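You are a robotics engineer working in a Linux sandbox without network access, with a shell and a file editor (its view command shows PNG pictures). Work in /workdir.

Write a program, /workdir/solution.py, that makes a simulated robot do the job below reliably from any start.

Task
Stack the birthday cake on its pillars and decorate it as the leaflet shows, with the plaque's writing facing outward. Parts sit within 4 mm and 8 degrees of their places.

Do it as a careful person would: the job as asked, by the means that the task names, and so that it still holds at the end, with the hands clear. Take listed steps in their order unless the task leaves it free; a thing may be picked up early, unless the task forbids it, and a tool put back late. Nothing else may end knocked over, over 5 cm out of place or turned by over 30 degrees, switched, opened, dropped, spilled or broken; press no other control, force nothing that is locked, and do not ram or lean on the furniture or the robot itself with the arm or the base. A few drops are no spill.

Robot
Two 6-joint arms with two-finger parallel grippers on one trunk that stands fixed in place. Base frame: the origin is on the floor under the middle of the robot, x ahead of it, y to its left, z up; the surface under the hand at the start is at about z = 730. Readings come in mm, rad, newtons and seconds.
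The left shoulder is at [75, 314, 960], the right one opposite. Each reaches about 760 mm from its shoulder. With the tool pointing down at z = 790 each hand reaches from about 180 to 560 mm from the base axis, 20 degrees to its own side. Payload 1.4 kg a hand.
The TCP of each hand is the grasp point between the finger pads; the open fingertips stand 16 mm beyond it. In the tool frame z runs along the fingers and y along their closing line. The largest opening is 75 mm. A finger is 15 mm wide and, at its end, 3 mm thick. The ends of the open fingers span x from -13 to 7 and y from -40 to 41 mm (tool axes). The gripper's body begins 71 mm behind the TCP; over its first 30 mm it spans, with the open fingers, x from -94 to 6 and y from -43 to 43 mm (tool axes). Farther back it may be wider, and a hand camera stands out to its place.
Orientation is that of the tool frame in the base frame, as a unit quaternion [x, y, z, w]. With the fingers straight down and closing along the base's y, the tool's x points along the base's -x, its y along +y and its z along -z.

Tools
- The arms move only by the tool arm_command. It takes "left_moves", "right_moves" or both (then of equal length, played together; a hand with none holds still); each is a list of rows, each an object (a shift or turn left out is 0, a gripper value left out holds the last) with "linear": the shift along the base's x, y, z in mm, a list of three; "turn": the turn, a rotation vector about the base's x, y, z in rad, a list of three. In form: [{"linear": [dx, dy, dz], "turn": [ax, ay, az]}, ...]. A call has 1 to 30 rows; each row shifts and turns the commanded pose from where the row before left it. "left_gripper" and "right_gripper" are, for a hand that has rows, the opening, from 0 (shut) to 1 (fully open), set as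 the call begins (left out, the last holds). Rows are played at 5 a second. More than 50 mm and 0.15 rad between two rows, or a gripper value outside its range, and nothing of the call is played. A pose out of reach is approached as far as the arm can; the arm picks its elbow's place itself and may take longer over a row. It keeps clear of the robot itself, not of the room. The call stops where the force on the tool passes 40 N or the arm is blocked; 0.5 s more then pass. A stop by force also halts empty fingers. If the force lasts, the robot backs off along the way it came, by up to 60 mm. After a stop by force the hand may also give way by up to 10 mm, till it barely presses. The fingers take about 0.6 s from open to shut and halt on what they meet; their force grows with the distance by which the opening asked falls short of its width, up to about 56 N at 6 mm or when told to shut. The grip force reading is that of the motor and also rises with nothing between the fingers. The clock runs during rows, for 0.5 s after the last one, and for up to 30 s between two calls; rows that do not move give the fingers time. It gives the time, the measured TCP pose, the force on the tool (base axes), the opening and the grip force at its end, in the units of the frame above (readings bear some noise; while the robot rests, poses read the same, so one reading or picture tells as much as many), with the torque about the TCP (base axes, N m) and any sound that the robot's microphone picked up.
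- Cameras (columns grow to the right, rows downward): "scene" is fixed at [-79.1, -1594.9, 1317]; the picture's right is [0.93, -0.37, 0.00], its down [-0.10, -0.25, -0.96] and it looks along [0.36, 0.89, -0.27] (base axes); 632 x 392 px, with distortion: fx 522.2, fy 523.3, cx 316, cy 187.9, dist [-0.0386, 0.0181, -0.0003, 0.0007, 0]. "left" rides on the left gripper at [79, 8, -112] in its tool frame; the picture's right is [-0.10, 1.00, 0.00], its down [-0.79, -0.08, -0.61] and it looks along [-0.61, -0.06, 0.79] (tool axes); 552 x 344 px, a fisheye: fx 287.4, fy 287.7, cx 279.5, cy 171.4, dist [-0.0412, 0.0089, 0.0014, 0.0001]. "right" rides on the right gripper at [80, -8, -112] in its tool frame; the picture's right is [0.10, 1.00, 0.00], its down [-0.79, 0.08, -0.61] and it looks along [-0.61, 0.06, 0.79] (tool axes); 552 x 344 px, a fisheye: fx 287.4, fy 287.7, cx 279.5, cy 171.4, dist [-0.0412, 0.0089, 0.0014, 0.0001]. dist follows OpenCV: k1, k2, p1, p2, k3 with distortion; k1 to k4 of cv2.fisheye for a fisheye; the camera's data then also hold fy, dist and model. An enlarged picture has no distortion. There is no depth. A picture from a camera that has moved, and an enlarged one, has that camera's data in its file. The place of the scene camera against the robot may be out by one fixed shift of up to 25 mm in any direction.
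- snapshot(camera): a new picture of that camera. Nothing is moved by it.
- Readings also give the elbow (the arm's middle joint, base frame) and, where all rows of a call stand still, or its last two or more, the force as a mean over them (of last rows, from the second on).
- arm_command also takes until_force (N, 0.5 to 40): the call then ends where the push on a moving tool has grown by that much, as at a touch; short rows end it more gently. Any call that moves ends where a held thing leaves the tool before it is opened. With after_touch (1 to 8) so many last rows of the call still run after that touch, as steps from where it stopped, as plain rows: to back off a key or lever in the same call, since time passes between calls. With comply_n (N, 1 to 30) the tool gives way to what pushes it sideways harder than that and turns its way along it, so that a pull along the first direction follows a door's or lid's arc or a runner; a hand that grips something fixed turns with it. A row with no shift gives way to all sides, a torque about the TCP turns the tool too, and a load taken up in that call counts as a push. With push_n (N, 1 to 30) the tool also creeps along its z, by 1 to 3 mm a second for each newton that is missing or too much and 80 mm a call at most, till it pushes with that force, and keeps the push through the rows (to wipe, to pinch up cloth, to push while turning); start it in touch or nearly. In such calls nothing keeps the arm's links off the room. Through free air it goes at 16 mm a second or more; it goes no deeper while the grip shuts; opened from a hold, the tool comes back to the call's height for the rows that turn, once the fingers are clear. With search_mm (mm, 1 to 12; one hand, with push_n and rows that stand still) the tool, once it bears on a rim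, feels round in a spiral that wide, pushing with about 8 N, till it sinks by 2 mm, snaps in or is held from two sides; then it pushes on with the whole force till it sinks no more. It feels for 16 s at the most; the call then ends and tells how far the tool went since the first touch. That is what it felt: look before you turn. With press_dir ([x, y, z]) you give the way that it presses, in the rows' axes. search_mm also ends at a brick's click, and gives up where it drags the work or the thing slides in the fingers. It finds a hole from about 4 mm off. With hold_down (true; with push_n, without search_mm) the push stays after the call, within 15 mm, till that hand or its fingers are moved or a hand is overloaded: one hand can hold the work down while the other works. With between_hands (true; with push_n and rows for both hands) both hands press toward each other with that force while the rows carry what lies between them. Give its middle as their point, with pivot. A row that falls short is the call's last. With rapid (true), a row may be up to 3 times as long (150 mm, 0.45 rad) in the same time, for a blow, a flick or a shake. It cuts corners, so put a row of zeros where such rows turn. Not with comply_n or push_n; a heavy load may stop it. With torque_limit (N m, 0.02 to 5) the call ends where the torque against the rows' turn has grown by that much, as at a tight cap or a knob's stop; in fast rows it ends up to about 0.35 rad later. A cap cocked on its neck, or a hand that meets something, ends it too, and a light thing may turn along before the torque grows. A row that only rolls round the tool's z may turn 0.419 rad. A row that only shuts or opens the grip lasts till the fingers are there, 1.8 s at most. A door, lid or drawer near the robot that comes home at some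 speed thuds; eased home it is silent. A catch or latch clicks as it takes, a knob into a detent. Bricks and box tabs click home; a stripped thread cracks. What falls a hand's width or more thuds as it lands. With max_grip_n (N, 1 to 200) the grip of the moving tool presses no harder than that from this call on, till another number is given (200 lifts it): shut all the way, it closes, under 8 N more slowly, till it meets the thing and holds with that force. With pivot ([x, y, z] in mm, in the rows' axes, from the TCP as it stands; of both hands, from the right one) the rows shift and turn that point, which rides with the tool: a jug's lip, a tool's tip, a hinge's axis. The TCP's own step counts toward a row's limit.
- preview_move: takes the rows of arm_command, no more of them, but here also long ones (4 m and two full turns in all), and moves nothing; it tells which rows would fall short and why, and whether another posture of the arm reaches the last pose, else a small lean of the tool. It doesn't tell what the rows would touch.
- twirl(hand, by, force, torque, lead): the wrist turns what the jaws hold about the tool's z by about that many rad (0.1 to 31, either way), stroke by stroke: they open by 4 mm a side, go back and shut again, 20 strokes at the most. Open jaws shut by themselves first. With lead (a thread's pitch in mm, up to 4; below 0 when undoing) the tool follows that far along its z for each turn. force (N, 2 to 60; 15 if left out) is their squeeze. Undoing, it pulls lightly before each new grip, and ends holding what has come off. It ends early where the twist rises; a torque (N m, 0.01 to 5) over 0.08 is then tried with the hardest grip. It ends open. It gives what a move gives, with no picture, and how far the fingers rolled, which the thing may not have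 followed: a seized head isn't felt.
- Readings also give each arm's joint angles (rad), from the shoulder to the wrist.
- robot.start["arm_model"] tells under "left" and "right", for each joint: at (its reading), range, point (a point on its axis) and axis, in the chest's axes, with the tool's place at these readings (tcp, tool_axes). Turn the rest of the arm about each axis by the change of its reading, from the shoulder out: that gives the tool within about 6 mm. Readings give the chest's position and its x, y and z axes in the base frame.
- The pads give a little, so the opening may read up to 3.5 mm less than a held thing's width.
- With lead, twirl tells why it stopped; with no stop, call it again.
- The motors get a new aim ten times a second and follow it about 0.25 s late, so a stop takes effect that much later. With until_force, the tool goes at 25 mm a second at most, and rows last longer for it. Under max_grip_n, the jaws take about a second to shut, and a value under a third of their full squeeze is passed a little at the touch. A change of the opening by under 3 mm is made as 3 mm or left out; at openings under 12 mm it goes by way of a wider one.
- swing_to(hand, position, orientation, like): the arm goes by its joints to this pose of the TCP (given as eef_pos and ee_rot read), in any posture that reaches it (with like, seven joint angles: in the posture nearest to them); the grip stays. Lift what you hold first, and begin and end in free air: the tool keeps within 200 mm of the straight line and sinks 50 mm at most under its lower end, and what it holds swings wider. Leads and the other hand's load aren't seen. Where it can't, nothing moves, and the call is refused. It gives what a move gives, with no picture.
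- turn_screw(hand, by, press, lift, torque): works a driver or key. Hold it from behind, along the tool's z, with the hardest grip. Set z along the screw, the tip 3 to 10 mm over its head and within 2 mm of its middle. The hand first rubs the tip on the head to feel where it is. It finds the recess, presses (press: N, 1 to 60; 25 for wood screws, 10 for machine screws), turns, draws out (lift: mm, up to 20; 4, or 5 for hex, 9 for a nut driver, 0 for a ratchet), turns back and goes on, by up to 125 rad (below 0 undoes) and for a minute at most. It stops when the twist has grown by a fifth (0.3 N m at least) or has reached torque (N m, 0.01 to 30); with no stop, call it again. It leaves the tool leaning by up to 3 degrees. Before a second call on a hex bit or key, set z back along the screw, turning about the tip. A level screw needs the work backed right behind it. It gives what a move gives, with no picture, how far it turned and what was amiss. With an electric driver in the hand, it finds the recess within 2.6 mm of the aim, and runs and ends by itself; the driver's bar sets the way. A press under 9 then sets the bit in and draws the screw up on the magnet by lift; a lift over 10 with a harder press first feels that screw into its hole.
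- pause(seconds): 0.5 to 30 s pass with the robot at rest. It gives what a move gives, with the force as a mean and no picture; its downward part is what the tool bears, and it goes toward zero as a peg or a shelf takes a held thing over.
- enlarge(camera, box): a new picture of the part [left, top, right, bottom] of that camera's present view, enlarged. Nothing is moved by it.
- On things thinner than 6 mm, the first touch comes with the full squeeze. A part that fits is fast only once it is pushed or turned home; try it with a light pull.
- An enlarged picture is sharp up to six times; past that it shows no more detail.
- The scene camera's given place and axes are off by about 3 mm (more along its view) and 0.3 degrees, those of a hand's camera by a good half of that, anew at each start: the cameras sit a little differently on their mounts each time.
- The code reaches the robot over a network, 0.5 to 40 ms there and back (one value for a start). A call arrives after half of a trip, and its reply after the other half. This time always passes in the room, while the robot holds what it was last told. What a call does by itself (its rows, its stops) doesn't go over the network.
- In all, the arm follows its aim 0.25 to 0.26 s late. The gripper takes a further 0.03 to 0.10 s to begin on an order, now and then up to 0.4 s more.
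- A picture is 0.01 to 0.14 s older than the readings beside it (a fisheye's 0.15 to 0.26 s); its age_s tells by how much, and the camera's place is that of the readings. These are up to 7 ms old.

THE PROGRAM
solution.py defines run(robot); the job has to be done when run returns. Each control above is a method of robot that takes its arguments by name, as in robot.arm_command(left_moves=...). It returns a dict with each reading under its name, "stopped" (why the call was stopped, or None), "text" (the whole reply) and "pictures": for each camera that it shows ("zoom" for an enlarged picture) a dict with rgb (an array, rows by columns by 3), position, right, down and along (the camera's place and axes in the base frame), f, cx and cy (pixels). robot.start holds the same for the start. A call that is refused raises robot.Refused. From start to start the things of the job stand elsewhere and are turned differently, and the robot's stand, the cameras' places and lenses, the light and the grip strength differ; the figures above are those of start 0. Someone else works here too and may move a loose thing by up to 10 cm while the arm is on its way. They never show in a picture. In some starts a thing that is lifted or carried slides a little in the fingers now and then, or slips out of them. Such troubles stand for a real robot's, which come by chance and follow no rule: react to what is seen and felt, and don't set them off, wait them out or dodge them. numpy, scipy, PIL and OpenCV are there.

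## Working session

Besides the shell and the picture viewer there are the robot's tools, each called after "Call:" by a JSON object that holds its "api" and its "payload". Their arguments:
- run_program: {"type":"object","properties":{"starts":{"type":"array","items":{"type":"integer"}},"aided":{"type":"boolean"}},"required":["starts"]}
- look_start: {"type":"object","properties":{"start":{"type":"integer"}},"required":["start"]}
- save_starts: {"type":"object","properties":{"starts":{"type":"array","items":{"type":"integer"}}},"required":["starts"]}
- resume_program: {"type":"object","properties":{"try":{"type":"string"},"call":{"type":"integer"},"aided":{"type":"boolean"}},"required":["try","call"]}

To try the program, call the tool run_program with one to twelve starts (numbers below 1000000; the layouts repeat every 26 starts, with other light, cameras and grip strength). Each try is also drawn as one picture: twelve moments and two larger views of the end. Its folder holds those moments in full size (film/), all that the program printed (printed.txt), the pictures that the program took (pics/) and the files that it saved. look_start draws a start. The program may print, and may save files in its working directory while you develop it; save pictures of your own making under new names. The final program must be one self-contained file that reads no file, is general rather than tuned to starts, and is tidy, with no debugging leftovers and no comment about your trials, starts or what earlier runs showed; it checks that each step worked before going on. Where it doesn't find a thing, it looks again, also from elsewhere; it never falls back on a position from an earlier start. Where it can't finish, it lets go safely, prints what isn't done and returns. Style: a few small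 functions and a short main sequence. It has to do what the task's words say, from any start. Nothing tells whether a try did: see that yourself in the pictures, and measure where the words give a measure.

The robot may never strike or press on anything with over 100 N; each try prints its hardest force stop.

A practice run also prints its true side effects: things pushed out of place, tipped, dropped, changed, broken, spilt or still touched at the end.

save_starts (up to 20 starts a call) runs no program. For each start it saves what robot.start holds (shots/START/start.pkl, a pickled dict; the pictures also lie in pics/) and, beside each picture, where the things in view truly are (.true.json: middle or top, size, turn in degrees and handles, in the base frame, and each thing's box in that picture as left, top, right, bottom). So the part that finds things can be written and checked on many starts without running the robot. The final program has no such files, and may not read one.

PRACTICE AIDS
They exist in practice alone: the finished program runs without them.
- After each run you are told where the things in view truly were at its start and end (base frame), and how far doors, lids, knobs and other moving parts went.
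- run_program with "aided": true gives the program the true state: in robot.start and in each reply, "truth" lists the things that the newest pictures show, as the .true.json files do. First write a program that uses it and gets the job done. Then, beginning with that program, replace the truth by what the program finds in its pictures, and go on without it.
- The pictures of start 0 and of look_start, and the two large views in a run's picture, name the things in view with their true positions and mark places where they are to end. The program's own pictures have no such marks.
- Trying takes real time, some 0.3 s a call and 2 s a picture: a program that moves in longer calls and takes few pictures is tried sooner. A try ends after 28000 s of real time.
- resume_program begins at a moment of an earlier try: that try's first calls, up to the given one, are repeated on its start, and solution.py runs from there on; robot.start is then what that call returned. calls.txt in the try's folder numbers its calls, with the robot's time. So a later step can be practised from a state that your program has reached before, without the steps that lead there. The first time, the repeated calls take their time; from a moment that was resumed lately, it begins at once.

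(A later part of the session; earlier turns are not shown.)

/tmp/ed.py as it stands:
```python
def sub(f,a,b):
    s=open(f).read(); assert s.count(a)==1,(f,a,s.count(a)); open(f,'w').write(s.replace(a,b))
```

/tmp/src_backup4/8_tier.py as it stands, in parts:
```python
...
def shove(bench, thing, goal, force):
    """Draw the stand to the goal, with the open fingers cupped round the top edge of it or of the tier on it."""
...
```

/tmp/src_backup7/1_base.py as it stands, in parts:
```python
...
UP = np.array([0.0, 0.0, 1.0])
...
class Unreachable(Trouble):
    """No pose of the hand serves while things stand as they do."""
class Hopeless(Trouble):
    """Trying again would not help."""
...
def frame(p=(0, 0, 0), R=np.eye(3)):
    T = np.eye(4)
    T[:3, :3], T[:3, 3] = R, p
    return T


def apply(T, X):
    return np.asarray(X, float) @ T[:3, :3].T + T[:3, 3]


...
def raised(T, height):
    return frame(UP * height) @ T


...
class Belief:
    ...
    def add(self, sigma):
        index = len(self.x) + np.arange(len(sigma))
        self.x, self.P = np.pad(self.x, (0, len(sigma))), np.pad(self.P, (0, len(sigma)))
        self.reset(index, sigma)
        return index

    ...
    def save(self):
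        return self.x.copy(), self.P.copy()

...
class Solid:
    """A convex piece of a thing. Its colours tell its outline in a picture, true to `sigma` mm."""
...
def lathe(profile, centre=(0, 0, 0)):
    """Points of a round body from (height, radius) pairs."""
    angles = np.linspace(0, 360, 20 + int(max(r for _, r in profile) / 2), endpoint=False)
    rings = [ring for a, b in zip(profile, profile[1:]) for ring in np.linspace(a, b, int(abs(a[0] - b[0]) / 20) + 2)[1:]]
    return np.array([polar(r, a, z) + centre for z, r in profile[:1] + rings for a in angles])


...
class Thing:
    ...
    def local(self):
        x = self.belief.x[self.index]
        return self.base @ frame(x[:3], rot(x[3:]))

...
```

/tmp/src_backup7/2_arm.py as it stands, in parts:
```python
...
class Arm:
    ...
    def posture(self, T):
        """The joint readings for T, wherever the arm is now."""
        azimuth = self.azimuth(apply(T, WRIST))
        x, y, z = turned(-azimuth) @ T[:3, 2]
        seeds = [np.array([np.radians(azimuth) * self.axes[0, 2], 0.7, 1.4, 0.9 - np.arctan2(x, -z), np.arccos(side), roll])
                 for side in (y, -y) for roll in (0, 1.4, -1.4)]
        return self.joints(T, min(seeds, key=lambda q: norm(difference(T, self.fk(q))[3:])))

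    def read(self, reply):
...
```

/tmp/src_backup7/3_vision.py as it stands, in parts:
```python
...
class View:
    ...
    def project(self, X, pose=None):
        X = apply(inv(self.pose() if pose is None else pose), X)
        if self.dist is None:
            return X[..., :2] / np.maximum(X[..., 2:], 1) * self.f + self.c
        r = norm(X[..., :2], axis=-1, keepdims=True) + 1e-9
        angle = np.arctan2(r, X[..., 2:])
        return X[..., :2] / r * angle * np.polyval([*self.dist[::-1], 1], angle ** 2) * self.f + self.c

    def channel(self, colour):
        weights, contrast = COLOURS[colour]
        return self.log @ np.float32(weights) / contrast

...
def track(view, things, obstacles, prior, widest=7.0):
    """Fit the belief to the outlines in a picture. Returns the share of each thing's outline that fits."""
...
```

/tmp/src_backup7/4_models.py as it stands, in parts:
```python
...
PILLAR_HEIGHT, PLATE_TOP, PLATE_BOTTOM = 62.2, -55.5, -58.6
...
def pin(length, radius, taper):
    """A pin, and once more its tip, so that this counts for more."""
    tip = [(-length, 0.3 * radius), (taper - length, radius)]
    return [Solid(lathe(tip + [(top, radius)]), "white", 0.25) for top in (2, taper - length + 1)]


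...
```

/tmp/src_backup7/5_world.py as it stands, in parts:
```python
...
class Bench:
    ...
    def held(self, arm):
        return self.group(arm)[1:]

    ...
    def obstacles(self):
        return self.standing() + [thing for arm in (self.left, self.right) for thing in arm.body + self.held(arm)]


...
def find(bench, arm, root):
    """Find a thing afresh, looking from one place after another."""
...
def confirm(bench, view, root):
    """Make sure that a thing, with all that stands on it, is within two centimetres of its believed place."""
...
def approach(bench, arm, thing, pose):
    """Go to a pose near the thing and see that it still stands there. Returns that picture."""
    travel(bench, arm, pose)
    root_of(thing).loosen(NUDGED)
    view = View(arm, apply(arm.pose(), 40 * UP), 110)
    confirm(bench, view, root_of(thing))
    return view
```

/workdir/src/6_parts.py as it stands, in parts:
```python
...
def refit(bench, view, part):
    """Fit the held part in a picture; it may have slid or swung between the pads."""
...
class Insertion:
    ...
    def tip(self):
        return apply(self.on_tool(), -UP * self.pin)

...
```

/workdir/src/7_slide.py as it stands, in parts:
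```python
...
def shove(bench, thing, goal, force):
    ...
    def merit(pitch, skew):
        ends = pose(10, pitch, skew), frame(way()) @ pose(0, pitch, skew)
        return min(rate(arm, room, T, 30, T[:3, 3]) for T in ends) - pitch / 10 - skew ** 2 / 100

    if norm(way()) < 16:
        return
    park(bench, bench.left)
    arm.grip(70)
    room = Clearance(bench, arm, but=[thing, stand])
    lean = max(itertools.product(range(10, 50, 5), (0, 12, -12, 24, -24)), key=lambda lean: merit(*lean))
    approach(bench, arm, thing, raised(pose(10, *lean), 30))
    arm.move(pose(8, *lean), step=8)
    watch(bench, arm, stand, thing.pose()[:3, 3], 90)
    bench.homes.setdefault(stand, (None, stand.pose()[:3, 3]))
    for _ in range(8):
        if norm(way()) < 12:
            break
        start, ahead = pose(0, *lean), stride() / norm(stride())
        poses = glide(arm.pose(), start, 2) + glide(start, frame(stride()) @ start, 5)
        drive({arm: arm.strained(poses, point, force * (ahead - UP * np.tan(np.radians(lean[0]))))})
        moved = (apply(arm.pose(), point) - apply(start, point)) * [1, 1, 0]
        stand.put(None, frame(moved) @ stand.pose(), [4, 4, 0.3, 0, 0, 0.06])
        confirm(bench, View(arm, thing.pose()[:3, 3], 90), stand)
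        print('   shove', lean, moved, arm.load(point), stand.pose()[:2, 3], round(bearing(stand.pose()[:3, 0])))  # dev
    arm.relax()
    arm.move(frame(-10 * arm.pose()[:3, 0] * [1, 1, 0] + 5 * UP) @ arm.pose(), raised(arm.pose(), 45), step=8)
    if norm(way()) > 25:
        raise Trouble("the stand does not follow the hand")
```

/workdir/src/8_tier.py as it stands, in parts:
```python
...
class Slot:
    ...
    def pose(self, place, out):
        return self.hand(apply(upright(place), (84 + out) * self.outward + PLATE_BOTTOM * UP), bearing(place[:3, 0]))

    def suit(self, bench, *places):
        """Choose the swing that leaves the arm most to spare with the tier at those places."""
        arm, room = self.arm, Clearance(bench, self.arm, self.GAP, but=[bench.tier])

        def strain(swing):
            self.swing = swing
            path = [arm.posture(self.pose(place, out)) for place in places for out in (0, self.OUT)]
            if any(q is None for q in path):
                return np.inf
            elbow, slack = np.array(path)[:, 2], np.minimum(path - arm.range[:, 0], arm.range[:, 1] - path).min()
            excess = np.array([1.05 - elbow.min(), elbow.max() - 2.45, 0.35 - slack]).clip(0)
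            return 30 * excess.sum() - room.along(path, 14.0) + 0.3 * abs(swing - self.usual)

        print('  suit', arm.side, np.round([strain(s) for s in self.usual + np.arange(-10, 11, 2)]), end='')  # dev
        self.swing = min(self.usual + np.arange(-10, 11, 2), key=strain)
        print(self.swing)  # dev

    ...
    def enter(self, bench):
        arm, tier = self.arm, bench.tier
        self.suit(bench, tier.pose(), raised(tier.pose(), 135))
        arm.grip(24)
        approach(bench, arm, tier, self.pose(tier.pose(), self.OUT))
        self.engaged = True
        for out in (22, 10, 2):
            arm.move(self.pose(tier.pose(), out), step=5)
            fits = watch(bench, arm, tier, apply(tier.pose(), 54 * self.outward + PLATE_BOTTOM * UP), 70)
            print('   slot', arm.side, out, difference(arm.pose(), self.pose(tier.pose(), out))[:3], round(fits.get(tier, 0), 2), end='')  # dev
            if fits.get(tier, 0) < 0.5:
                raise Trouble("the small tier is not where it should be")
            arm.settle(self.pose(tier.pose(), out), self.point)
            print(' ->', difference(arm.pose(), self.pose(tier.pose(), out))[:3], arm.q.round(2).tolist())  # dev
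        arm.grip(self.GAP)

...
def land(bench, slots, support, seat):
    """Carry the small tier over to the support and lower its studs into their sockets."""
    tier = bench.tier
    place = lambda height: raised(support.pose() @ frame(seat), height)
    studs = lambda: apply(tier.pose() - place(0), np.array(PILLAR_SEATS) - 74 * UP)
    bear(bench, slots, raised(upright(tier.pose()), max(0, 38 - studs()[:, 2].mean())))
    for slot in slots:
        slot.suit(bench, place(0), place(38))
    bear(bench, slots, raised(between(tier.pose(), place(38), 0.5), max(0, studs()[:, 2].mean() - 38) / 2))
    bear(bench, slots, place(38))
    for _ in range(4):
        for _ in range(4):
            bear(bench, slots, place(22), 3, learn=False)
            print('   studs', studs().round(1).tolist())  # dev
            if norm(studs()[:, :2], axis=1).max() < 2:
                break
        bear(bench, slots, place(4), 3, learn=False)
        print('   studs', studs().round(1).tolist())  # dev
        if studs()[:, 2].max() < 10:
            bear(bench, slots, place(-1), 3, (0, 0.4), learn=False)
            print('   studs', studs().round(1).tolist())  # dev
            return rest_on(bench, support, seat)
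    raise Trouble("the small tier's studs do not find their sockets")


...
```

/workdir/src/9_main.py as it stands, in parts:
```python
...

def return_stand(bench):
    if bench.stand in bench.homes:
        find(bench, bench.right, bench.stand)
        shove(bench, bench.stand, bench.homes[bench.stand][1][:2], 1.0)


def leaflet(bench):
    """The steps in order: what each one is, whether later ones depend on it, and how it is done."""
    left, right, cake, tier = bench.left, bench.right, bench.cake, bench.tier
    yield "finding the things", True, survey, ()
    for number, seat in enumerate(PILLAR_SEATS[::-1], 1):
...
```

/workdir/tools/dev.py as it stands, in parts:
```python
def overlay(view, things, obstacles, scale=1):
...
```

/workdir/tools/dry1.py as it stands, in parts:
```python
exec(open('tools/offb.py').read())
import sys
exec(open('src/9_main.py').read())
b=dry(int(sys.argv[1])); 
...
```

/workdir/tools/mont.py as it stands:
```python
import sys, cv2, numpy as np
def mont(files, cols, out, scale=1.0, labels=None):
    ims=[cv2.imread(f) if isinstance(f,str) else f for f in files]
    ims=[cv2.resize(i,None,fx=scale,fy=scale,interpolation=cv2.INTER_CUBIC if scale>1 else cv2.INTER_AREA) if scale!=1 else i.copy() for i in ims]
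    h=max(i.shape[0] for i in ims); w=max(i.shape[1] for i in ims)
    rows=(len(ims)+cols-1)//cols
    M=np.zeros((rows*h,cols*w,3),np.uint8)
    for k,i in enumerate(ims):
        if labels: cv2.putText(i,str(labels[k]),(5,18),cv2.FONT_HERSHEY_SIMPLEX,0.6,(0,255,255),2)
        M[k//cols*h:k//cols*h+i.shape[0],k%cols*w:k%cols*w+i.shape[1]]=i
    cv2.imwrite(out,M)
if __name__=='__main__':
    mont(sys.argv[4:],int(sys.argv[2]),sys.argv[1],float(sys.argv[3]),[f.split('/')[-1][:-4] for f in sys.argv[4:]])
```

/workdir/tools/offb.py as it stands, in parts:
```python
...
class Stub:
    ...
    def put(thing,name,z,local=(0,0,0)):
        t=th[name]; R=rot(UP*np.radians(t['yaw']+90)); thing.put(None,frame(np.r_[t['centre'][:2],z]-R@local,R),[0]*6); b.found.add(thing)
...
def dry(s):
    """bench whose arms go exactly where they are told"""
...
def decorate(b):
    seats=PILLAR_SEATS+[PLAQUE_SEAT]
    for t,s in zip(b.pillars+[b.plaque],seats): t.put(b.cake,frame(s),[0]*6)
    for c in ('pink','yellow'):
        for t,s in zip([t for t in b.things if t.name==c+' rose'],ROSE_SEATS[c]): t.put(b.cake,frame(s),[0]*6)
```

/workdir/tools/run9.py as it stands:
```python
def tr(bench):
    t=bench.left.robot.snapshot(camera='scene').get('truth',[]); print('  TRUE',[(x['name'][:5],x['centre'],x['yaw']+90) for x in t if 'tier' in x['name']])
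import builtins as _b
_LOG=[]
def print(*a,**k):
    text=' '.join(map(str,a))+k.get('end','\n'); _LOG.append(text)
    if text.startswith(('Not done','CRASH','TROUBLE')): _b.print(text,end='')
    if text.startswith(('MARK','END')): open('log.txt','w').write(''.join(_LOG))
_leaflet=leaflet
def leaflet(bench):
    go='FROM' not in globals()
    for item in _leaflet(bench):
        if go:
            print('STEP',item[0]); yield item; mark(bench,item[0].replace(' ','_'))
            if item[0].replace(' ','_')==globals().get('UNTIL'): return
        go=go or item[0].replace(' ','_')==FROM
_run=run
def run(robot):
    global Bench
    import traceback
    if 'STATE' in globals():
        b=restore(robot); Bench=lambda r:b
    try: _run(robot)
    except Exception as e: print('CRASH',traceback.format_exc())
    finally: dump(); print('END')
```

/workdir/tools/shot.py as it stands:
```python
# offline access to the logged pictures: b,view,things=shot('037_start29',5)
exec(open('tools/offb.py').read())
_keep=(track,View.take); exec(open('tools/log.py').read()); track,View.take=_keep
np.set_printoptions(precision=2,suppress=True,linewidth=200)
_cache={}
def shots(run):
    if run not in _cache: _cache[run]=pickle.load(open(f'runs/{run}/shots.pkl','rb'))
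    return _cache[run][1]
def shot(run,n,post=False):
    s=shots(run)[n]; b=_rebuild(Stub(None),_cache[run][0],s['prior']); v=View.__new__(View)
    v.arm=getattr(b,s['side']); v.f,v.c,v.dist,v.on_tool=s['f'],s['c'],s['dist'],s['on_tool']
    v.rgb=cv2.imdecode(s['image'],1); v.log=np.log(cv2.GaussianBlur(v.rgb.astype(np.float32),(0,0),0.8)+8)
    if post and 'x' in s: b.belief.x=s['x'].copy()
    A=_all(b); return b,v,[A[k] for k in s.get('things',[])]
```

```bash
cd /workdir; export OMP_NUM_THREADS=1; python3 - <<'E'
exec(open('/tmp/ed.py').read())
f='src/8_tier.py'
sub(f,'''    def suit(self, bench, *places):
        """Choose the swing that leaves the arm most to spare with the tier at those places."""''','''    def suit(self, bench, place, lift):
        """Choose the swing that leaves the arm most to spare with the tier at that place and lifted off it."""''')
sub(f,'''path = [arm.posture(self.pose(place, out)) for place in places for out in (0, self.OUT)]''','''path = [arm.posture(self.pose(raised(place, up), out)) for up, out in ((0, self.OUT), (0, 0), (lift, 0))]''')
sub(f,'self.suit(bench, tier.pose(), raised(tier.pose(), 135))','self.suit(bench, tier.pose(), 135)')
sub(f,'slot.suit(bench, place(0), place(38))','slot.suit(bench, place(0), 38)')
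E
cat > /tmp/g6.py <<'E'
exec(open('tools/offb.py').read())
exec(open('src/9_main.py').read())
import traceback
b=dry(int(sys.argv[1])); decorate(b)
class Ones(dict):
    def get(s,k,d=0): return 1.0
match=lambda *a:0; track=lambda *a:Ones(); refit=lambda *a:0
b.block.put(None,frame([363,-398,779]),[0]*6); b.found.add(b.block)
b.homes[b.stand]=(None,b.stand.pose()[:3,3].copy()); print(b.homes[b.stand])
b.cake.put(None,frame([303,-60,820]),[0]*6); b.tier.put(b.cake,frame([0,0,121]),[0]*6); b.stand.put(None,frame([508,-130,785]),[0]*6)
for k in range(2):
  try:
    shove(b,b.stand,b.homes[b.stand][1][:2],1.0)
  except Trouble: traceback.print_exc(); print(b.right.q)
E
python3 /tmp/g6.py 10;  python3 /tmp/g6.py 25; cat /tmp/d25/out.txt
```

```text
(None, array([ 597., -290.,  785.]))
   shove (10, 0) [ 29.14 -52.45  -0.  ] [-0.33  1.99 -0.24] [ 537.14 -182.45] 0
   shove (10, 0) [ 29.15 -52.44  -0.  ] [-0.02  2.31 -0.32] [ 566.29 -234.89] 0
   shove (10, 0) [ 29.2  -52.41  -0.  ] [ 0.56  2.35 -0.44] [ 595.5 -287.3] 0
(None, array([ 603., -249.,  785.]))
   shove (10, 0) [ 37.4  -46.92  -0.  ] [-0.48  2.42 -0.28] [ 545.4  -176.92] 0
   shove (10, 0) [ 37.45 -46.87  -0.  ] [ 0.1   2.39 -0.38] [ 582.86 -223.79] 0
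[ 0.27  1.1   0.92  1.2   1.41 -1.98]
[ 0.28  1.08  0.96  1.17  1.41 -1.97]
TROUBLE Trouble('the right arm cannot reach')
TROUBLE Trouble('the right arm cannot reach')
TROUBLE Trouble('the right arm cannot reach')
TROUBLE Trouble('the right arm cannot reach')
TROUBLE Trouble('the right arm cannot reach')
TROUBLE Trouble('the right arm cannot reach')
TROUBLE Trouble('the right arm cannot reach')
Not done: putting the stand back: the right arm cannot reachTraceback (most recent call last):
  File "/tmp/g6.py", line 13, in <module>
    shove(b,b.stand,b.homes[b.stand][1][:2],1.0)
    ~~~~~^^^^^^^^^^^^^^^^^^^^^^^^^^^^^^^^^^^^^^^
  File "<string>", line 1331, in shove
  File "<string>", line 409, in strained
Trouble: the right arm cannot reach
Traceback (most recent call last):
  File "/tmp/g6.py", line 13, in <module>
    shove(b,b.stand,b.homes[b.stand][1][:2],1.0)
    ~~~~~^^^^^^^^^^^^^^^^^^^^^^^^^^^^^^^^^^^^^^^
  File "<string>", line 1331, in shove
  File "<string>", line 409, in strained
Trouble: the right arm cannot reach
```

```bash
cd /workdir; export OMP_NUM_THREADS=1; cat > /tmp/g6.py <<'E'
exec(open('tools/offb.py').read())
exec(open('src/9_main.py').read())
src=open('src/7_slide.py').read().replace("    approach(bench, arm, thing, raised(pose(10, *lean), 30))","    print('merit',lean,merit(*lean),[(l,round(merit(*l))) for l in itertools.product((0,5,10),(0,-12,-24,-36))])\n    approach(bench, arm, thing, raised(pose(10, *lean), 30))")
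exec(src)
import traceback
class Ones(dict):
    def get(s,k,d=0): return 1.0
match=lambda *a:0; track=lambda *a:Ones(); refit=lambda *a:0
_r=round; round=lambda x,*a: _r(max(x,-99),*a)
for l in (10,23,25,18,14):
  b=dry(l); decorate(b)
  b.block.put(None,frame([463,-498,779]),[0]*6); b.found.add(b.block)
  b.homes[b.stand]=(None,b.stand.pose()[:3,3].copy()); print(b.homes[b.stand])
  b.cake.put(None,frame([303,-60,820]),[0]*6); b.tier.put(b.cake,frame([0,0,121]),[0]*6); b.stand.put(None,frame([508,-130,785]),[0]*6)
  try:
    x,y=b.homes[b.stand][1][:2]; shove(b,b.stand,[min(x,575),y],1.0)
  except Trouble: traceback.print_exc(); print(b.right.q)
E
python3 /tmp/g6.py
```

```text
(None, array([ 597., -290.,  785.]))
merit (10, -12) 2.569786733272403 [((0, 0), -47), ((0, -12), 5), ((0, -24), -99), ((0, -36), -99), ((5, 0), -28), ((5, -12), 4), ((5, -24), -10), ((5, -36), -99), ((10, 0), -8), ((10, -12), 3), ((10, -24), -7), ((10, -36), -99)]
   shove (10, -12) [ 23.15 -55.35  -0.  ] [ 2.47  2.14 -3.05] [ 531.15 -185.35] 0
   shove (10, -12) [ 23.16 -55.35  -0.  ] [ 0.23  1.54 -0.28] [ 554.31 -240.7 ] 0
   shove (10, -12) [ 20.65 -49.31  -0.  ] [ 0.53  1.78 -0.37] [ 574.96 -290.02] 0
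(None, array([ 594., -242.,  785.]))
merit (10, -12) 0.5502013259269538 [((0, 0), -58), ((0, -12), -17), ((0, -24), -99), ((0, -36), -99), ((5, 0), -38), ((5, -12), -5), ((5, -24), -9), ((5, -36), -99), ((10, 0), -27), ((10, -12), 1), ((10, -24), -8), ((10, -36), -99)]
   shove (10, -12) [ 30.78 -51.5   -0.  ] [-0.11  1.75 -0.27] [ 538.78 -181.5 ] 0
   shove (10, -12) [ 30.78 -51.5   -0.  ] [ 0.21  2.13 -0.38] [ 569.56 -233.01] 0
(None, array([ 603., -249.,  785.]))
merit (10, -12) 2.326475893105106 [((0, 0), -60), ((0, -12), -5), ((0, -24), -99), ((0, -36), -99), ((5, 0), -31), ((5, -12), 1), ((5, -24), -9), ((5, -36), -99), ((10, 0), -22), ((10, -12), 2), ((10, -24), -8), ((10, -36), -99)]
   shove (10, -12) [ 29.41 -52.3   -0.  ] [ 0.03  1.36 -0.24] [ 537.41 -182.3 ] 0
   shove (10, -12) [ 29.42 -52.29  -0.  ] [ 0.26  1.82 -0.34] [ 566.83 -234.59] 0
   shove (10, -12) [  8.14 -14.43  -0.  ] [ 0.38  1.9  -0.38] [ 574.97 -249.02] 0
(None, array([ 416., -292.,  785.]))
merit (25, 0) 7.824719930942237 [((0, 0), -99), ((0, -12), -99), ((0, -24), -99), ((0, -36), -99), ((5, 0), -99), ((5, -12), -99), ((5, -24), -99), ((5, -36), -99), ((10, 0), -99), ((10, -12), -99), ((10, -24), -99), ((10, -36), -99)]
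   shove (25, 0) [-28.62 -52.88  -0.  ] [ 0.88  1.78 -2.41] [ 479.38 -182.88] 0
   shove (25, 0) [-30.17 -51.86  -0.  ] [ 1.15  1.76 -2.74] [ 449.21 -234.74] 0
   shove (25, 0) [-30.13 -51.87  -0.  ] [ 1.36  1.64 -3.04] [ 419.08 -286.61] 0
(None, array([ 464., -289.,  785.]))
merit (20, 0) 7.940848850765482 [((0, 0), -99), ((0, -12), -99), ((0, -24), -99), ((0, -36), -99), ((5, 0), -99), ((5, -12), -99), ((5, -24), -99), ((5, -36), -99), ((10, 0), 0), ((10, -12), -99), ((10, -24), -99), ((10, -36), -99)]
   shove (20, 0) [-16.04 -57.81  -0.  ] [ 0.93  2.08 -2.19] [ 491.96 -187.81] 0
   shove (20, 0) [-16.01 -57.82  -0.  ] [ 1.19  2.02 -2.39] [ 475.95 -245.63] 0
   shove (20, 0) [-11.98 -43.35  -0.  ] [ 1.37  1.92 -2.5 ] [ 463.97 -288.98] 0
```

```bash
cd /workdir; export OMP_NUM_THREADS=1; python3 - <<'E'
exec(open('/tmp/ed.py').read())
f='src/7_slide.py'
sub(f,'''    approach(bench, arm, thing, raised(pose(10, *lean), 30))
''','''    print('  lean', lean, round(max(merit(*lean), -99), 1))  # dev
    if merit(*lean) < -12:
        raise Unreachable("there is no way to slide the stand")
    approach(bench, arm, thing, raised(pose(10, *lean), 30))
''')
sub(f,'raised(arm.pose(), 45), step=8)','raised(arm.pose(), 30), step=8)')
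sub('src/9_main.py','''def return_stand(bench):
    if bench.stand in bench.homes:
        find(bench, bench.right, bench.stand)
        shove(bench, bench.stand, bench.homes[bench.stand][1][:2], 1.0)
''','''def return_stand(bench):
    """Slide the empty stand back to where it stood, or as near to that as the arm reaches."""
    if bench.stand not in bench.homes:
        return
    find(bench, bench.right, bench.stand)
    for short in range(0, 61, 12):
        with contextlib.suppress(Unreachable):
            return shove(bench, bench.stand, bench.homes[bench.stand][1][:2] - [short, 0], 1.0)
    raise Hopeless("its place is out of reach")
''')
E
./build.sh tools/dev.py tools/log.py tools/run9.py; for s in 79 82 88; do python3 tools/res.py 046_start$s the_plaque tools/run9.py; done; grep -n "MISSED" -B3 runs/046_start85/log.txt | cut -c1-260 | head -50
```

```text
046_start79 call ['502', '993.1', 's', 'pause'] 993.1
046_start82 call ['537', '1088.3', 's', 'pause'] 1088.3
046_start88 call ['489', '962.9', 's', 'pause'] 962.9
7-[9] fits 0.6 0.93   hover [-1.4  1.5] 11.4 -> [-0.4 -0.9] 4.1
8-[10] fits 0.6 0.89   hover [-0.7 -1.5] 2.1 -> [-2.  -0.6] 2.2
9-   in [-0.6  0.7 -2.3][ 0.9  0.1 -7.5][11] fits 0.69 0.98 seen [-6.6 -3.1 -0.8] [4.6 2.5]
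10:  MISSED -0.8 [ 0.1 -0.  -0.3]
--
27-[26][26][26][26][26][26][26]  refit [81. 70. 65. 51. 45. 40.] [-4.1  0.3  1.6  0.2 -4.7  0.4]
28-[27] fits 0.56 0.91   hover [-1.5  0.7] 10.7 -> [-0.7  0.1] 8.7
29-   in [-0.7  0.3 -0.8][ 0.8  1.8 -6.4] shaken [ 0.5  1.7 -7. ][28] fits 0.62 0.99 seen [-6.2 -4.3 -1.1] [3.7 3.8]
30:  MISSED -1.1 [ 0.1 -0.  -0.5]
31-[29] fits 0.55 0.99   hover [-1.3  0.5] 0.2 -> [-0.8  0.4] 1.6
32-   in [-1.3  0.  -2.1][ -1.2  -0.4 -14.5][30] fits 0.72 0.94 seen [  4.9   5.  -14.5] [-3.6 -3. ]
33:  MISSED -14.5 [ 0.1 -0.  -0.5]
34-[31] fits 0.56 1.0   hover [2.9 1.8] 13.6 -> [0.1 0.4] 10.0
35-[32] fits 0.54 0.92   hover [ 0.2 -1.9] 8.7 -> [-0.5 -0.1] 7.8
36-   in [-0.9  0.4 -0.6][ 0.1 -1.2 -7. ][33] fits 0.57 0.98 seen [-6.6 -4.5 -2.1] [3.8 2.3]
37:  MISSED -2.1 [ 0.4 -0.  -2. ]
--
53-[47] fits 0.63 0.97   hover [-0.7  3.6] 12.7 -> [0.2 0.2] 7.8
54-[48] fits 0.61 0.93   hover [-0.8  0.8] 5.8 -> [-0.2 -0.1] 4.8
55-   in [-0.8  0.4 -1.5][-1.8 -0.9 -6.9][49] fits 0.65 1.0 seen [-7.2 -4.3 -1.4] [3.4 2.3]
56:  MISSED -1.4 [ 0.2  0.  -0.9]
```

Call:
{"api": "resume_program", "payload": {"try": "046_start88", "call": 489}}

```text
start 88: the program ran to its end; ended at 1726 s after 381 calls; force stops 0; side effects: none; picture: runs/047_start88/film.png
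truly, at the start (base frame, mm): large cake tier middle [582.0, -37.0, 775.0], turned -88.0 degrees; small cake tier middle [597.0, -290.0, 807.0], turned -96.0 degrees; pink sugar rose middle [467.0, 359.0, 760.0], turned -78.0 degrees; yellow sugar rose middle [478.0, 309.0, 760.0], turned -78.0 degrees; pink sugar rose middle [489.0, 258.0, 760.0], turned -78.0 degrees; yellow sugar rose middle [500.0, 207.0, 760.0], turned -78.0 degrees; yellow sugar rose middle [512.0, 156.0, 760.0], turned -78.0 degrees; pink sugar rose middle [517.0, 370.0, 760.0], turned -78.0 degrees; yellow sugar rose middle [528.0, 320.0, 760.0], turned -78.0 degrees; pink sugar rose middle [539.0, 269.0, 760.0], turned -78.0 degrees; gold crown middle [550.0, 218.0, 765.0], turned -78.0 degrees; blue candle middle [561.0, 167.0, 782.0], turned -78.0 degrees; blue candle middle [566.0, 381.0, 782.0], turned -78.0 degrees; blue candle middle [578.0, 331.0, 782.0], turned -78.0 degrees; blue candle middle [589.0, 280.0, 782.0], turned -78.0 degrees; blue candle middle [600.0, 229.0, 782.0], turned -78.0 degrees
truly, at the end (base frame, mm): large cake tier middle [315.0, -50.0, 775.0], turned -92.0 degrees; small cake tier middle [315.0, -50.0, 904.0], turned -91.0 degrees; pink sugar rose middle [360.0, -132.0, 818.0], turned -142.0 degrees; yellow sugar rose middle [403.0, -84.0, 818.0], turned -96.0 degrees; yellow sugar rose middle [404.0, -20.0, 818.0], turned -64.0 degrees; pink sugar rose middle [242.0, -108.0, 818.0], turned 150.0 degrees; yellow sugar rose middle [297.0, -142.0, 818.0], turned -125.0 degrees; pink sugar rose middle [245.0, 12.0, 818.0], turned -109.0 degrees; blue candle middle [357.0, -51.0, 961.0], turned -114.0 degrees; blue candle middle [335.0, -87.0, 961.0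], turned -112.0 degrees; chocolate plaque middle [224.0, -48.0, 832.0], turned -92.0 degrees; white pillar middle [291.0, -6.0, 829.0], turned 63.0 degrees; white pillar middle [289.0, -92.0, 829.0], turned 1.0 degrees; white pillar middle [365.0, -51.0, 829.0], turned -11.0 degrees; pillar holder middle [369.0, -399.0, 755.0], turned -57.0 degrees; wall biscuit middle [465.0, -675.0, 772.0], turned -90.0 degrees
TROUBLE Moved('the stand is not where it was')
```

```bash
cd /workdir; awk '/STEP the small tier/,/STEP the crown/' runs/047*/log.txt | cut -c1-200 | grep -v "slot.* [21][20] " | sed 's/np.True_/T/g; s/np.False_/F/g' | head -50; awk '/STEP putting/,0' runs/047*/log.txt | cut -c1-200; cd runs/046_start85; python3 ../../tools/mont.py /tmp/m.png 3 0.8 ov_007.jpg ov_008.jpg ov_009.jpg ov_010.jpg ov_011.jpg ov_012.jpg
```

```text
STEP the small tier
  lean (40, 0) 7.4
[0][1][2]   shove (40, 0) [-52.6   9.6   0. ] [-5.3  0.9 -1.8] [ 544.2 -279.7] -5
[3]   shove (40, 0) [-16.4   0.9   0. ] [-6.1  0.8 -1.7] [ 531.  -278.8] -5
  choose pillar [11.9 25.  52.5 52.5]
[4][5] fit 0.9[6] fit 0.88  grasp err [0.7 0.6 1.1] width 23.4 cam [ 0.7  0.2 -0.4]
[7]   drag [-65. -40.   0.] [-61.8 -31.7  -0. ] [-5.8 -4.8  0.4] [304. -52.   0.] [307.4 -49.6] -1
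[8]  left 0.8 [ 0.1 -0.2  2.3] [ 0.9 -0.4 -0. ]
  lean (10, 0) 6.4
[9][10][11]   shove (10, 0) [-4.3 55.9 -0. ] [-1.   4.1  0.5] [ 527.5 -221.5] -3
[12]   shove (10, 0) [-10.9  60.9  -0. ] [-0.1  3.3 -0.8] [ 517.2 -159. ] -1
[13]   shove (10, 0) [-4.  41.7  0. ] [ 0.1  3.9 -0.8] [ 513.6 -115.5] -1
  suit right [ -9. -10. -11. -12. -12. -12.  -8.  -1.  10.  inf  inf]-24
[17]   slot right 2 [ 0.3 -0.3 -0.7] 0.94 -> [0.1 0.3 0. ] [-0.1, 1.09, 1.28, 0.51, 0.49, 0.04]
  suit left [ inf   7.  -1.  -7. -12. -14. -13. -13. -12. -12.  -7.]-15
[21]   slot left 2 [-2.5  1.  -1.7] 1.0 -> [0.6 0.5 0.1] [0.35, 1.16, 1.19, 0.24, 0.52, 0.73]
  bear [[-1.8, 1.7, 1.2], [-0.9, -3.1, 0.7]] gap 166.4 load [[-0.2, 1.8, 0.7], [-0.4, -0.4, 0.6]] [np.float64(1.29), np.float64(1.19)]
[22][23]   tip right 76.8 -3.2   tip left 78.4 -2.8[95. 98.] [ 513.8 -115.9  843.4] [-0.2  0.4 -0.8] [T, T]
   tip right 76.8 -3.2   tip left 78.4 -2.8  bear [[-1.8, 0.4, -2.5], [0.3, -0.3, -4.1]] gap 166.7 load [[-0.5, 2.1, 2.6], [-0.1, -1.6, 3.1]] [np.float64(1.29), np.float64(1.18)]
[24][25]   tip right 76.7 -3.0   tip left 78.8 -2.3[ 94. 100.] [ 510.  -115.1  848.8] [-1.  -3.4 -1.5] [T, T]
   tip right 76.7 -3.0   tip left 78.8 -2.3  bear [[1.0, 0.3, 0.9], [0.4, -0.2, -3.1]] gap 167.9 load [[-0.4, 2.0, 2.6], [0.1, -1.9, 3.2]] [np.float64(1.27), np.float64(1.2)]
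[26][27]   tip right 74.4 -3.2   tip left 80.8 -1.0[85. 92.] [ 510.4 -116.8  866. ] [-1.4 -3.9 -0.6] [T, T]
  bear [[0.2, -0.1, 0.5], [2.6, -0.8, 0.7]] gap 166.6 load [[-1.6, 2.0, 2.2], [1.0, -2.8, 3.0]] [np.float64(1.15), np.float64(1.13)]
[28][29]   tip right 77.1 -3.6   tip left 78.1 -2.1[89. 97.] [ 508.1 -115.9  980.1] [ 1.  -3.6 -1.3] [T, T]
  suit right [ -3.  -8. -10. -12. -13. -14. -13. -13. -12. -12. -11.]-22
  suit left [-11. -12. -12. -13. -13. -14. -13. -12. -10.  -9.  -7.]-15
  bear [[1.5, 1.0, 3.8], [1.8, -1.2, 5.9]] gap 165.7 load [[-1.7, 2.0, 1.5], [1.1, -3.1, 2.8]] [np.float64(1.79), np.float64(1.81)]
[30][31]   tip right 76.2 -3.8   tip left 77.1 -2.5[90. 95.] [407.3 -84.  984.4] [ 1.2 -4.3 -1.2] [T, T]
  bear [[2.0, 0.7, 4.8], [0.2, -1.3, 6.1]] gap 164.4 load [[-1.3, 2.4, 1.2], [1.1, -3.4, 2.1]] [np.float64(2.3), np.float64(2.32)]
[32][33]   tip right 75.7 -3.9   tip left 77.3 -2.3[90. 95.] [305.3 -50.2 984.2] [ 1.  -4.7 -0.7] [T, T]
  bear [[1.2, -0.3, -0.5], [-0.7, -0.7, 0.8]] gap 165.6 load [[-1.0, 2.6, 1.4], [0.7, -2.5, 2.0]] [np.float64(2.32), np.float64(2.36)]
[34][35]   tip right 75.9 -3.7   tip left 77.6 -2.4[90. 92.] [306.  -50.7 963.8] [ 1.4 -3.5 -0.8] [T, T]
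   studs [[1.0, 0.4, 25.7], [0.6, -0.3, 22.2], [1.7, -0.3, 20.0]]
  bear [[0.5, 0.2, -0.4], [-1.4, -0.5, 0.4]] gap 165.9 load [[-0.7, 2.1, 1.8], [0.6, -2.1, 2.3]] [np.float64(2.35), np.float64(2.39)]
[36][37]   tip right 75.7 -3.7   tip left 77.8 -2.2[85. 91.] [305.9 -50.3 945.5] [ 1.1 -3.4 -0.7] [T, T]
   studs [[0.7, 0.4, 7.2], [0.2, -0.4, 3.7], [1.3, -0.4, 1.9]]
  bear [[-0.4, 0.0, -1.8], [2.4, -0.2, -2.2]] gap 165.2 load [[0.3, 0.8, 0.6], [-0.7, 0.2, 0.2]] [np.float64(2.36), np.float64(2.39)]
[38][39]   tip right 75.3 -6.4   tip left 76.6 -5.0[86. 90.] [309.5 -48.6 941.2] [-0.3  0.1 -2.3] [T, T]
   studs [[-0.1, -1.1, -0.2], [0.7, 0.1, -0.3], [-0.7, 0.1, 0.2]]
[40][41]  stacked [88. 92.] [ 0.3  0.  -0.1 -0.2  0.2 -0.1]
MARK the_small_tier 1196.5
STEP the crown
STEP putting the stand back
[97][97]  lean (10, 0) -1.4
[98][99][100]TROUBLE Moved('the stand is not where it was')
[101][101][102][102]  lean (10, 0) -0.9
[103][104][105]   shove (10, 0) [ 20.9 -49.1   0. ] [ 0.7 -1.8 -0.4] [ 542.  -172.1] -1
[106]   shove (10, 0) [ 22.2 -52.4   0. ] [ 1.1 -1.5 -1.3] [ 566.7 -228.9] -1
[107]   shove (10, 0) [ 22.2 -52.2   0. ] [ 0.8 -1.6 -1. ] [ 591. -286.] -1
MARK putting_the_stand_back 1718.9
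END
```

View /tmp/m.png

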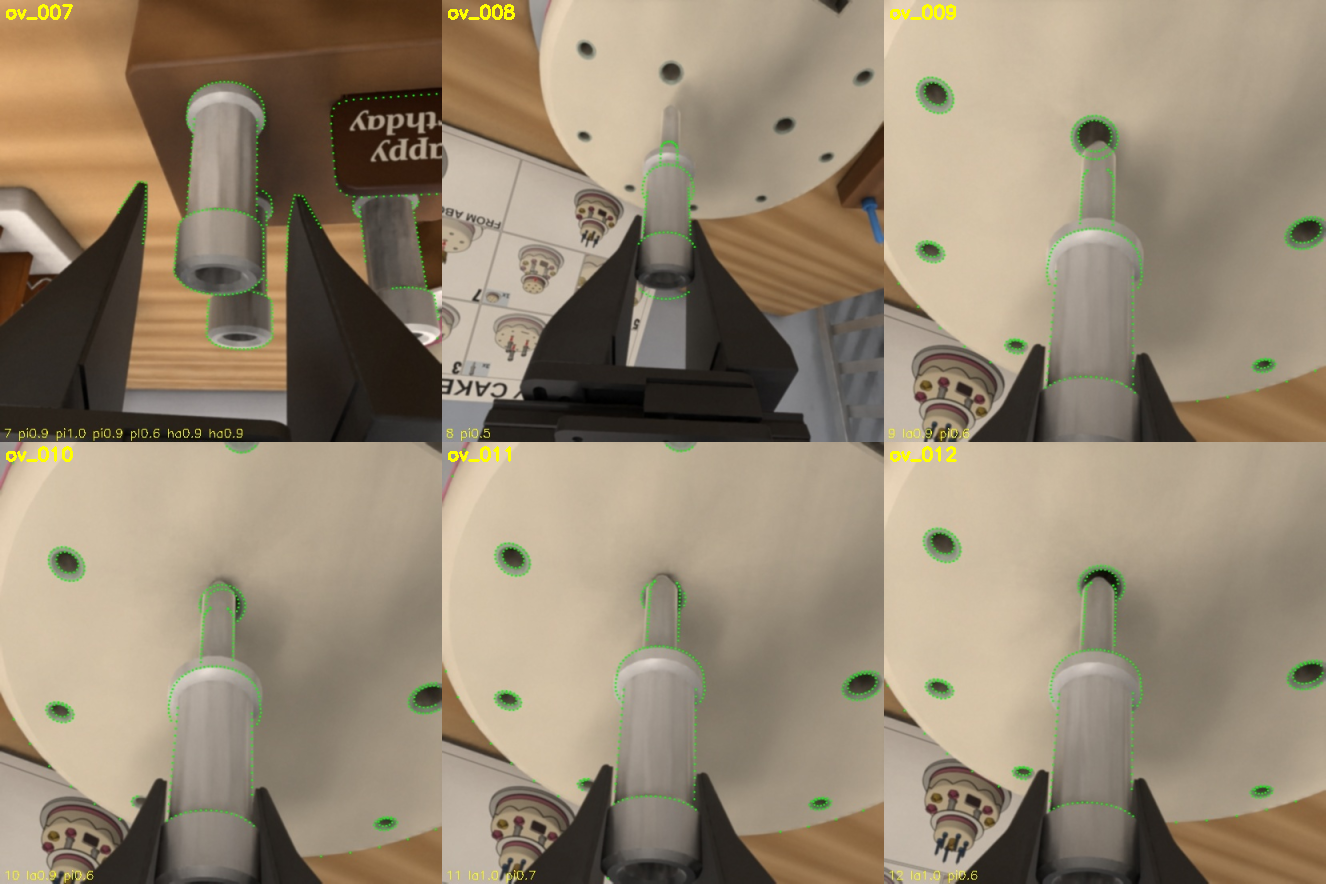

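```bash
cd /workdir; export OMP_NUM_THREADS=1; cat > /tmp/p1.py <<'E'
exec(open('tools/shot.py').read())
ims=[]
for run,n in (('046_start85',8),('046_start85',26),('046_start87',8),('046_start84',8)):
    b,v,things=shot(run,n); part=b.held(v.arm)
    if not part: print(run,n,'nothing'); continue
    part=part[0]; confirm(b,v,b.cake)
    def crop(im):
        c=v.project(apply(part.pose(),[0,0,-5]))*3; x,y=np.int32(c); return im[max(0,y-260):y+200,x-110:x+110]
    a=crop(overlay(v,[part],b.obstacles(),3)); refit(b,v,part); c=crop(overlay(v,[part],b.obstacles(),3))
    w=cv2.resize(np.clip((v.channel('white')-np.median(v.channel('white')))*80+100,0,255).astype(np.uint8),None,fx=3,fy=3)
    ims.append(np.hstack([a,c,crop(cv2.cvtColor(w,cv2.COLOR_GRAY2BGR))]))
h=min(i.shape[0] for i in ims); ims=[i[:h] for i in ims]
while len(ims)<4: ims.append(ims[0]*0)
cv2.imwrite('/tmp/m.png',np.vstack([np.hstack(ims[:2]),np.hstack(ims[2:])]))
E
python3 /tmp/p1.py
```

```text
  refit [82. 75. 77. 78. 31. 47.] [-4.65  0.49  1.28 -0.13 -4.38  0.32]
  refit [81. 70. 65. 51. 46. 41.] [-4.12  0.31  1.64  0.2  -4.69  0.39]
  refit [82. 69. 41. 61. 42. 50.] [-1.89  0.38 -0.33 -0.11 -1.07  0.09]
  refit [95. 86. 65. 76. 41. 49.] [-2.17  1.17  1.14 -0.75 -1.89  0.65]
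```

View /tmp/m.png

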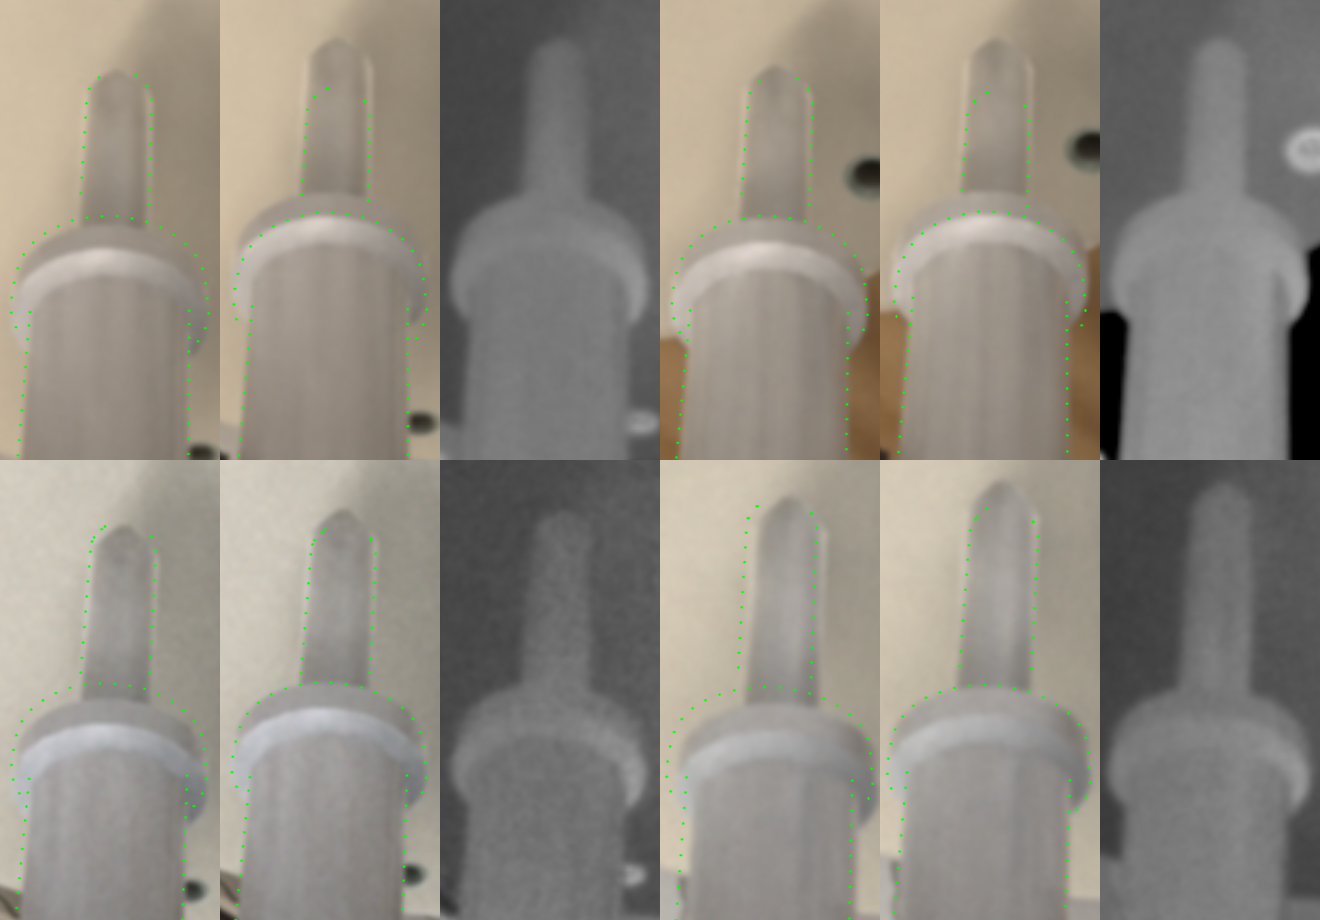

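```bash
cd /workdir; export OMP_NUM_THREADS=1; cat > /tmp/p2.py <<'E'
exec(open('tools/shot.py').read())
import re,builtins
_p=print
def variant(cols):
    def pillar():
        profiles = [(0, 12.7), (4.1, 13), (4.8, 12.2)], [(2, 10.45), (50, 10.45)], [(47, 12.5), (60.5, 12.5), (PILLAR_HEIGHT, 11)]
        return ([*pin(42.7, 4.8, 6), *(Solid(lathe(profile), c) for profile,c in zip(profiles,cols)), Solid(lathe([(60.6, 6.6)]), "dark")],
            [(UP * PILLAR_HEIGHT, "dark", 5.5), (UP * 58, "white", 13), (UP * 5, "white", 13)])
    return pillar
A="white dark light"
print=lambda *a,**k:None
for s in (79,82,84,85,87,88):
    run=f'046_start{s}'; log=open(f'runs/{run}/log.txt').read().split('STEP pink')[0]
    for n in map(int,re.findall(r'\[(\d+)\]  refit',log)):
        out=''
        for cols in ((A,A,A),('white',A,A)):
            pillar=variant(cols); b,v,things=shot(run,n); part=b.held(v.arm)[0]; confirm(b,v,b.cake); tip=lambda:apply(part.local(),[0,0,-42.7]); t0=tip()
            refit(b,v,part); f=track(v,[part],b.obstacles(),b.belief.save())[part]
            out+=' | %.2f %s'%(f,(tip()-t0).round(1))
        _p(s,n,out)
E
python3 /tmp/p2.py
```

```text
79 8  | 0.78 [-1.5  1.8  0.4] | 0.77 [-1.2  1.7  0.3]
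79 22  | 0.78 [-0.6  0.7 -1. ] | 0.75 [-0.2  0.7 -1.3]
79 37  | 0.66 [-6.7  1.4  3.3] | 0.73 [ 0.3  1.2 -0. ]
82 8  | 0.86 [-0.3  0.8 -0.1] | 0.82 [ 0.2  0.8 -0.5]
82 21  | 0.78 [-1.2  0.2  0.8] | 0.75 [-1.   0.2  0.7]
82 34  | 0.84 [-0.1  0.2 -0.4] | 0.83 [-0.   0.2 -0.4]
84 8  | 0.83 [-3.3  1.9  2.1] | 0.78 [-3.1  1.9  1.9]
84 25  | 0.68 [-2.5  0.8  1.3] | 0.63 [-0.6  0.5 -0. ]
84 39  | 0.79 [-2.6  0.3 -1. ] | 0.76 [-2.4  0.2 -1.1]
85 8  | 0.70 [-7.7  0.7  2.7] | 0.71 [-0.8  0.2 -0.1]
85 26  | 0.68 [-7.4  0.3  3.1] | 0.62 [ 0.2 -0.2 -0.5]
85 46  | 0.70 [-6.  -0.6  3.1] | 0.69 [ 0.8 -1.  -0.3]
87 8  | 0.73 [-2.5  0.4  0. ] | 0.66 [-1.8  0.2 -0.4]
87 24  | 0.71 [-7.   1.3  3. ] | 0.65 [-0.4  0.7  0. ]
87 44  | 0.75 [-6.   0.4  2.9] | 0.74 [ 0.3  0.1 -0.1]
88 8  | 0.75 [-2.   0.2  0.8] | 0.72 [-2.   0.2  0.8]
88 22  | 0.72 [-1.1  0.2  0.1] | 0.64 [-0.9  0.1 -0. ]
88 36  | 0.77 [-2.  -0.6 -0.3] | 0.75 [-1.8 -0.6 -0.4]
```

```bash
cd /workdir; python3 - <<'E'
exec(open('/tmp/ed.py').read())
sub('src/4_models.py','''    profiles = [(0, 12.7), (4.1, 13), (4.8, 12.2)], [(2, 10.45), (50, 10.45)], [(47, 12.5), (60.5, 12.5), (PILLAR_HEIGHT, 11)]
    return ([*pin(42.7, 4.8, 6), *(Solid(lathe(profile), "white dark light") for profile in profiles), Solid(lathe([(60.6, 6.6)]), "dark")],
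            [(UP * PILLAR_HEIGHT, "dark", 5.5), (UP * 58, "white", 13), (UP * 5, "white", 13)])
''','''    profiles = [(2, 10.45), (50, 10.45)], [(47, 12.5), (60.5, 12.5), (PILLAR_HEIGHT, 11)]
    foot, socket = Solid(lathe([(0, 12.7), (4.1, 13), (4.8, 12.2)]), "white"), Solid(lathe([(60.6, 6.6)]), "dark")
    return ([*pin(42.7, 4.8, 6), foot, *(Solid(lathe(profile), "white dark light") for profile in profiles), socket],
            [(UP * PILLAR_HEIGHT, "dark", 5.5), (UP * 58, "white", 13), (UP * 5, "white", 13)])
''')
E
cd runs/047_start88; python3 ../../tools/mont.py /tmp/m.png 4 0.7 ov_097.jpg ov_098.jpg ov_099.jpg ov_100.jpg ov_102.jpg ov_103.jpg ov_104.jpg ov_105.jpg; cd ../..; grep -h "MISSED" -B1 runs/046_start8[478]/log.txt runs/047*/log.txt | grep -v '^--' | cut -c1-200 | head -40
```

```text
   in [-0.7 -0.2  4. ][ 0.6 -0.1 -5. ] shaken [-0.2  0.4 -5.7][29] fits 0.6 0.99 seen [-5.4 -3.9 -1.5] [3.5 3. ]
  MISSED -1.5 [ 0.2  0.  -0.9]
   in [-1.1 -0.9 -2.8][-0.7 -1.5 -6.2] shaken [-1.1 -1.4 -6.3][48] fits 0.66 0.99 seen [-6.6 -3.5 -1.1] [2.9 1.9]
  MISSED -1.1 [ 0.1 -0.  -0.6]
   in [ 0.4 -0.4 -3. ][-0.3 -1.4 -6.7][177] fits 0.72 0.84 seen [-0.7  0.3 -2.5] [ 0.7 -1.5]
  MISSED -2.5 [ 0.9 -0.  -2.1]
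   in [-0.2 -0.6 -3.5][-0.  -0.7 -5.8] shaken [-0.5 -0.7 -6.2][180] fits 0.77 0.86 seen [ 0.4 -0.6 -1.2] [0.2 0.3]
  MISSED -1.2 [ 1.2 -0.  -2.9]
   in [ 0.3  0.  -1.9][ 0.2  0.3 -5. ] shaken [-0.3  0.1 -5.4][182] fits 0.73 0.85 seen [-0.1  0.2 -0.7] [-0.4  0.2]
  MISSED -0.7 [ 1.3 -0.  -3.2]
```

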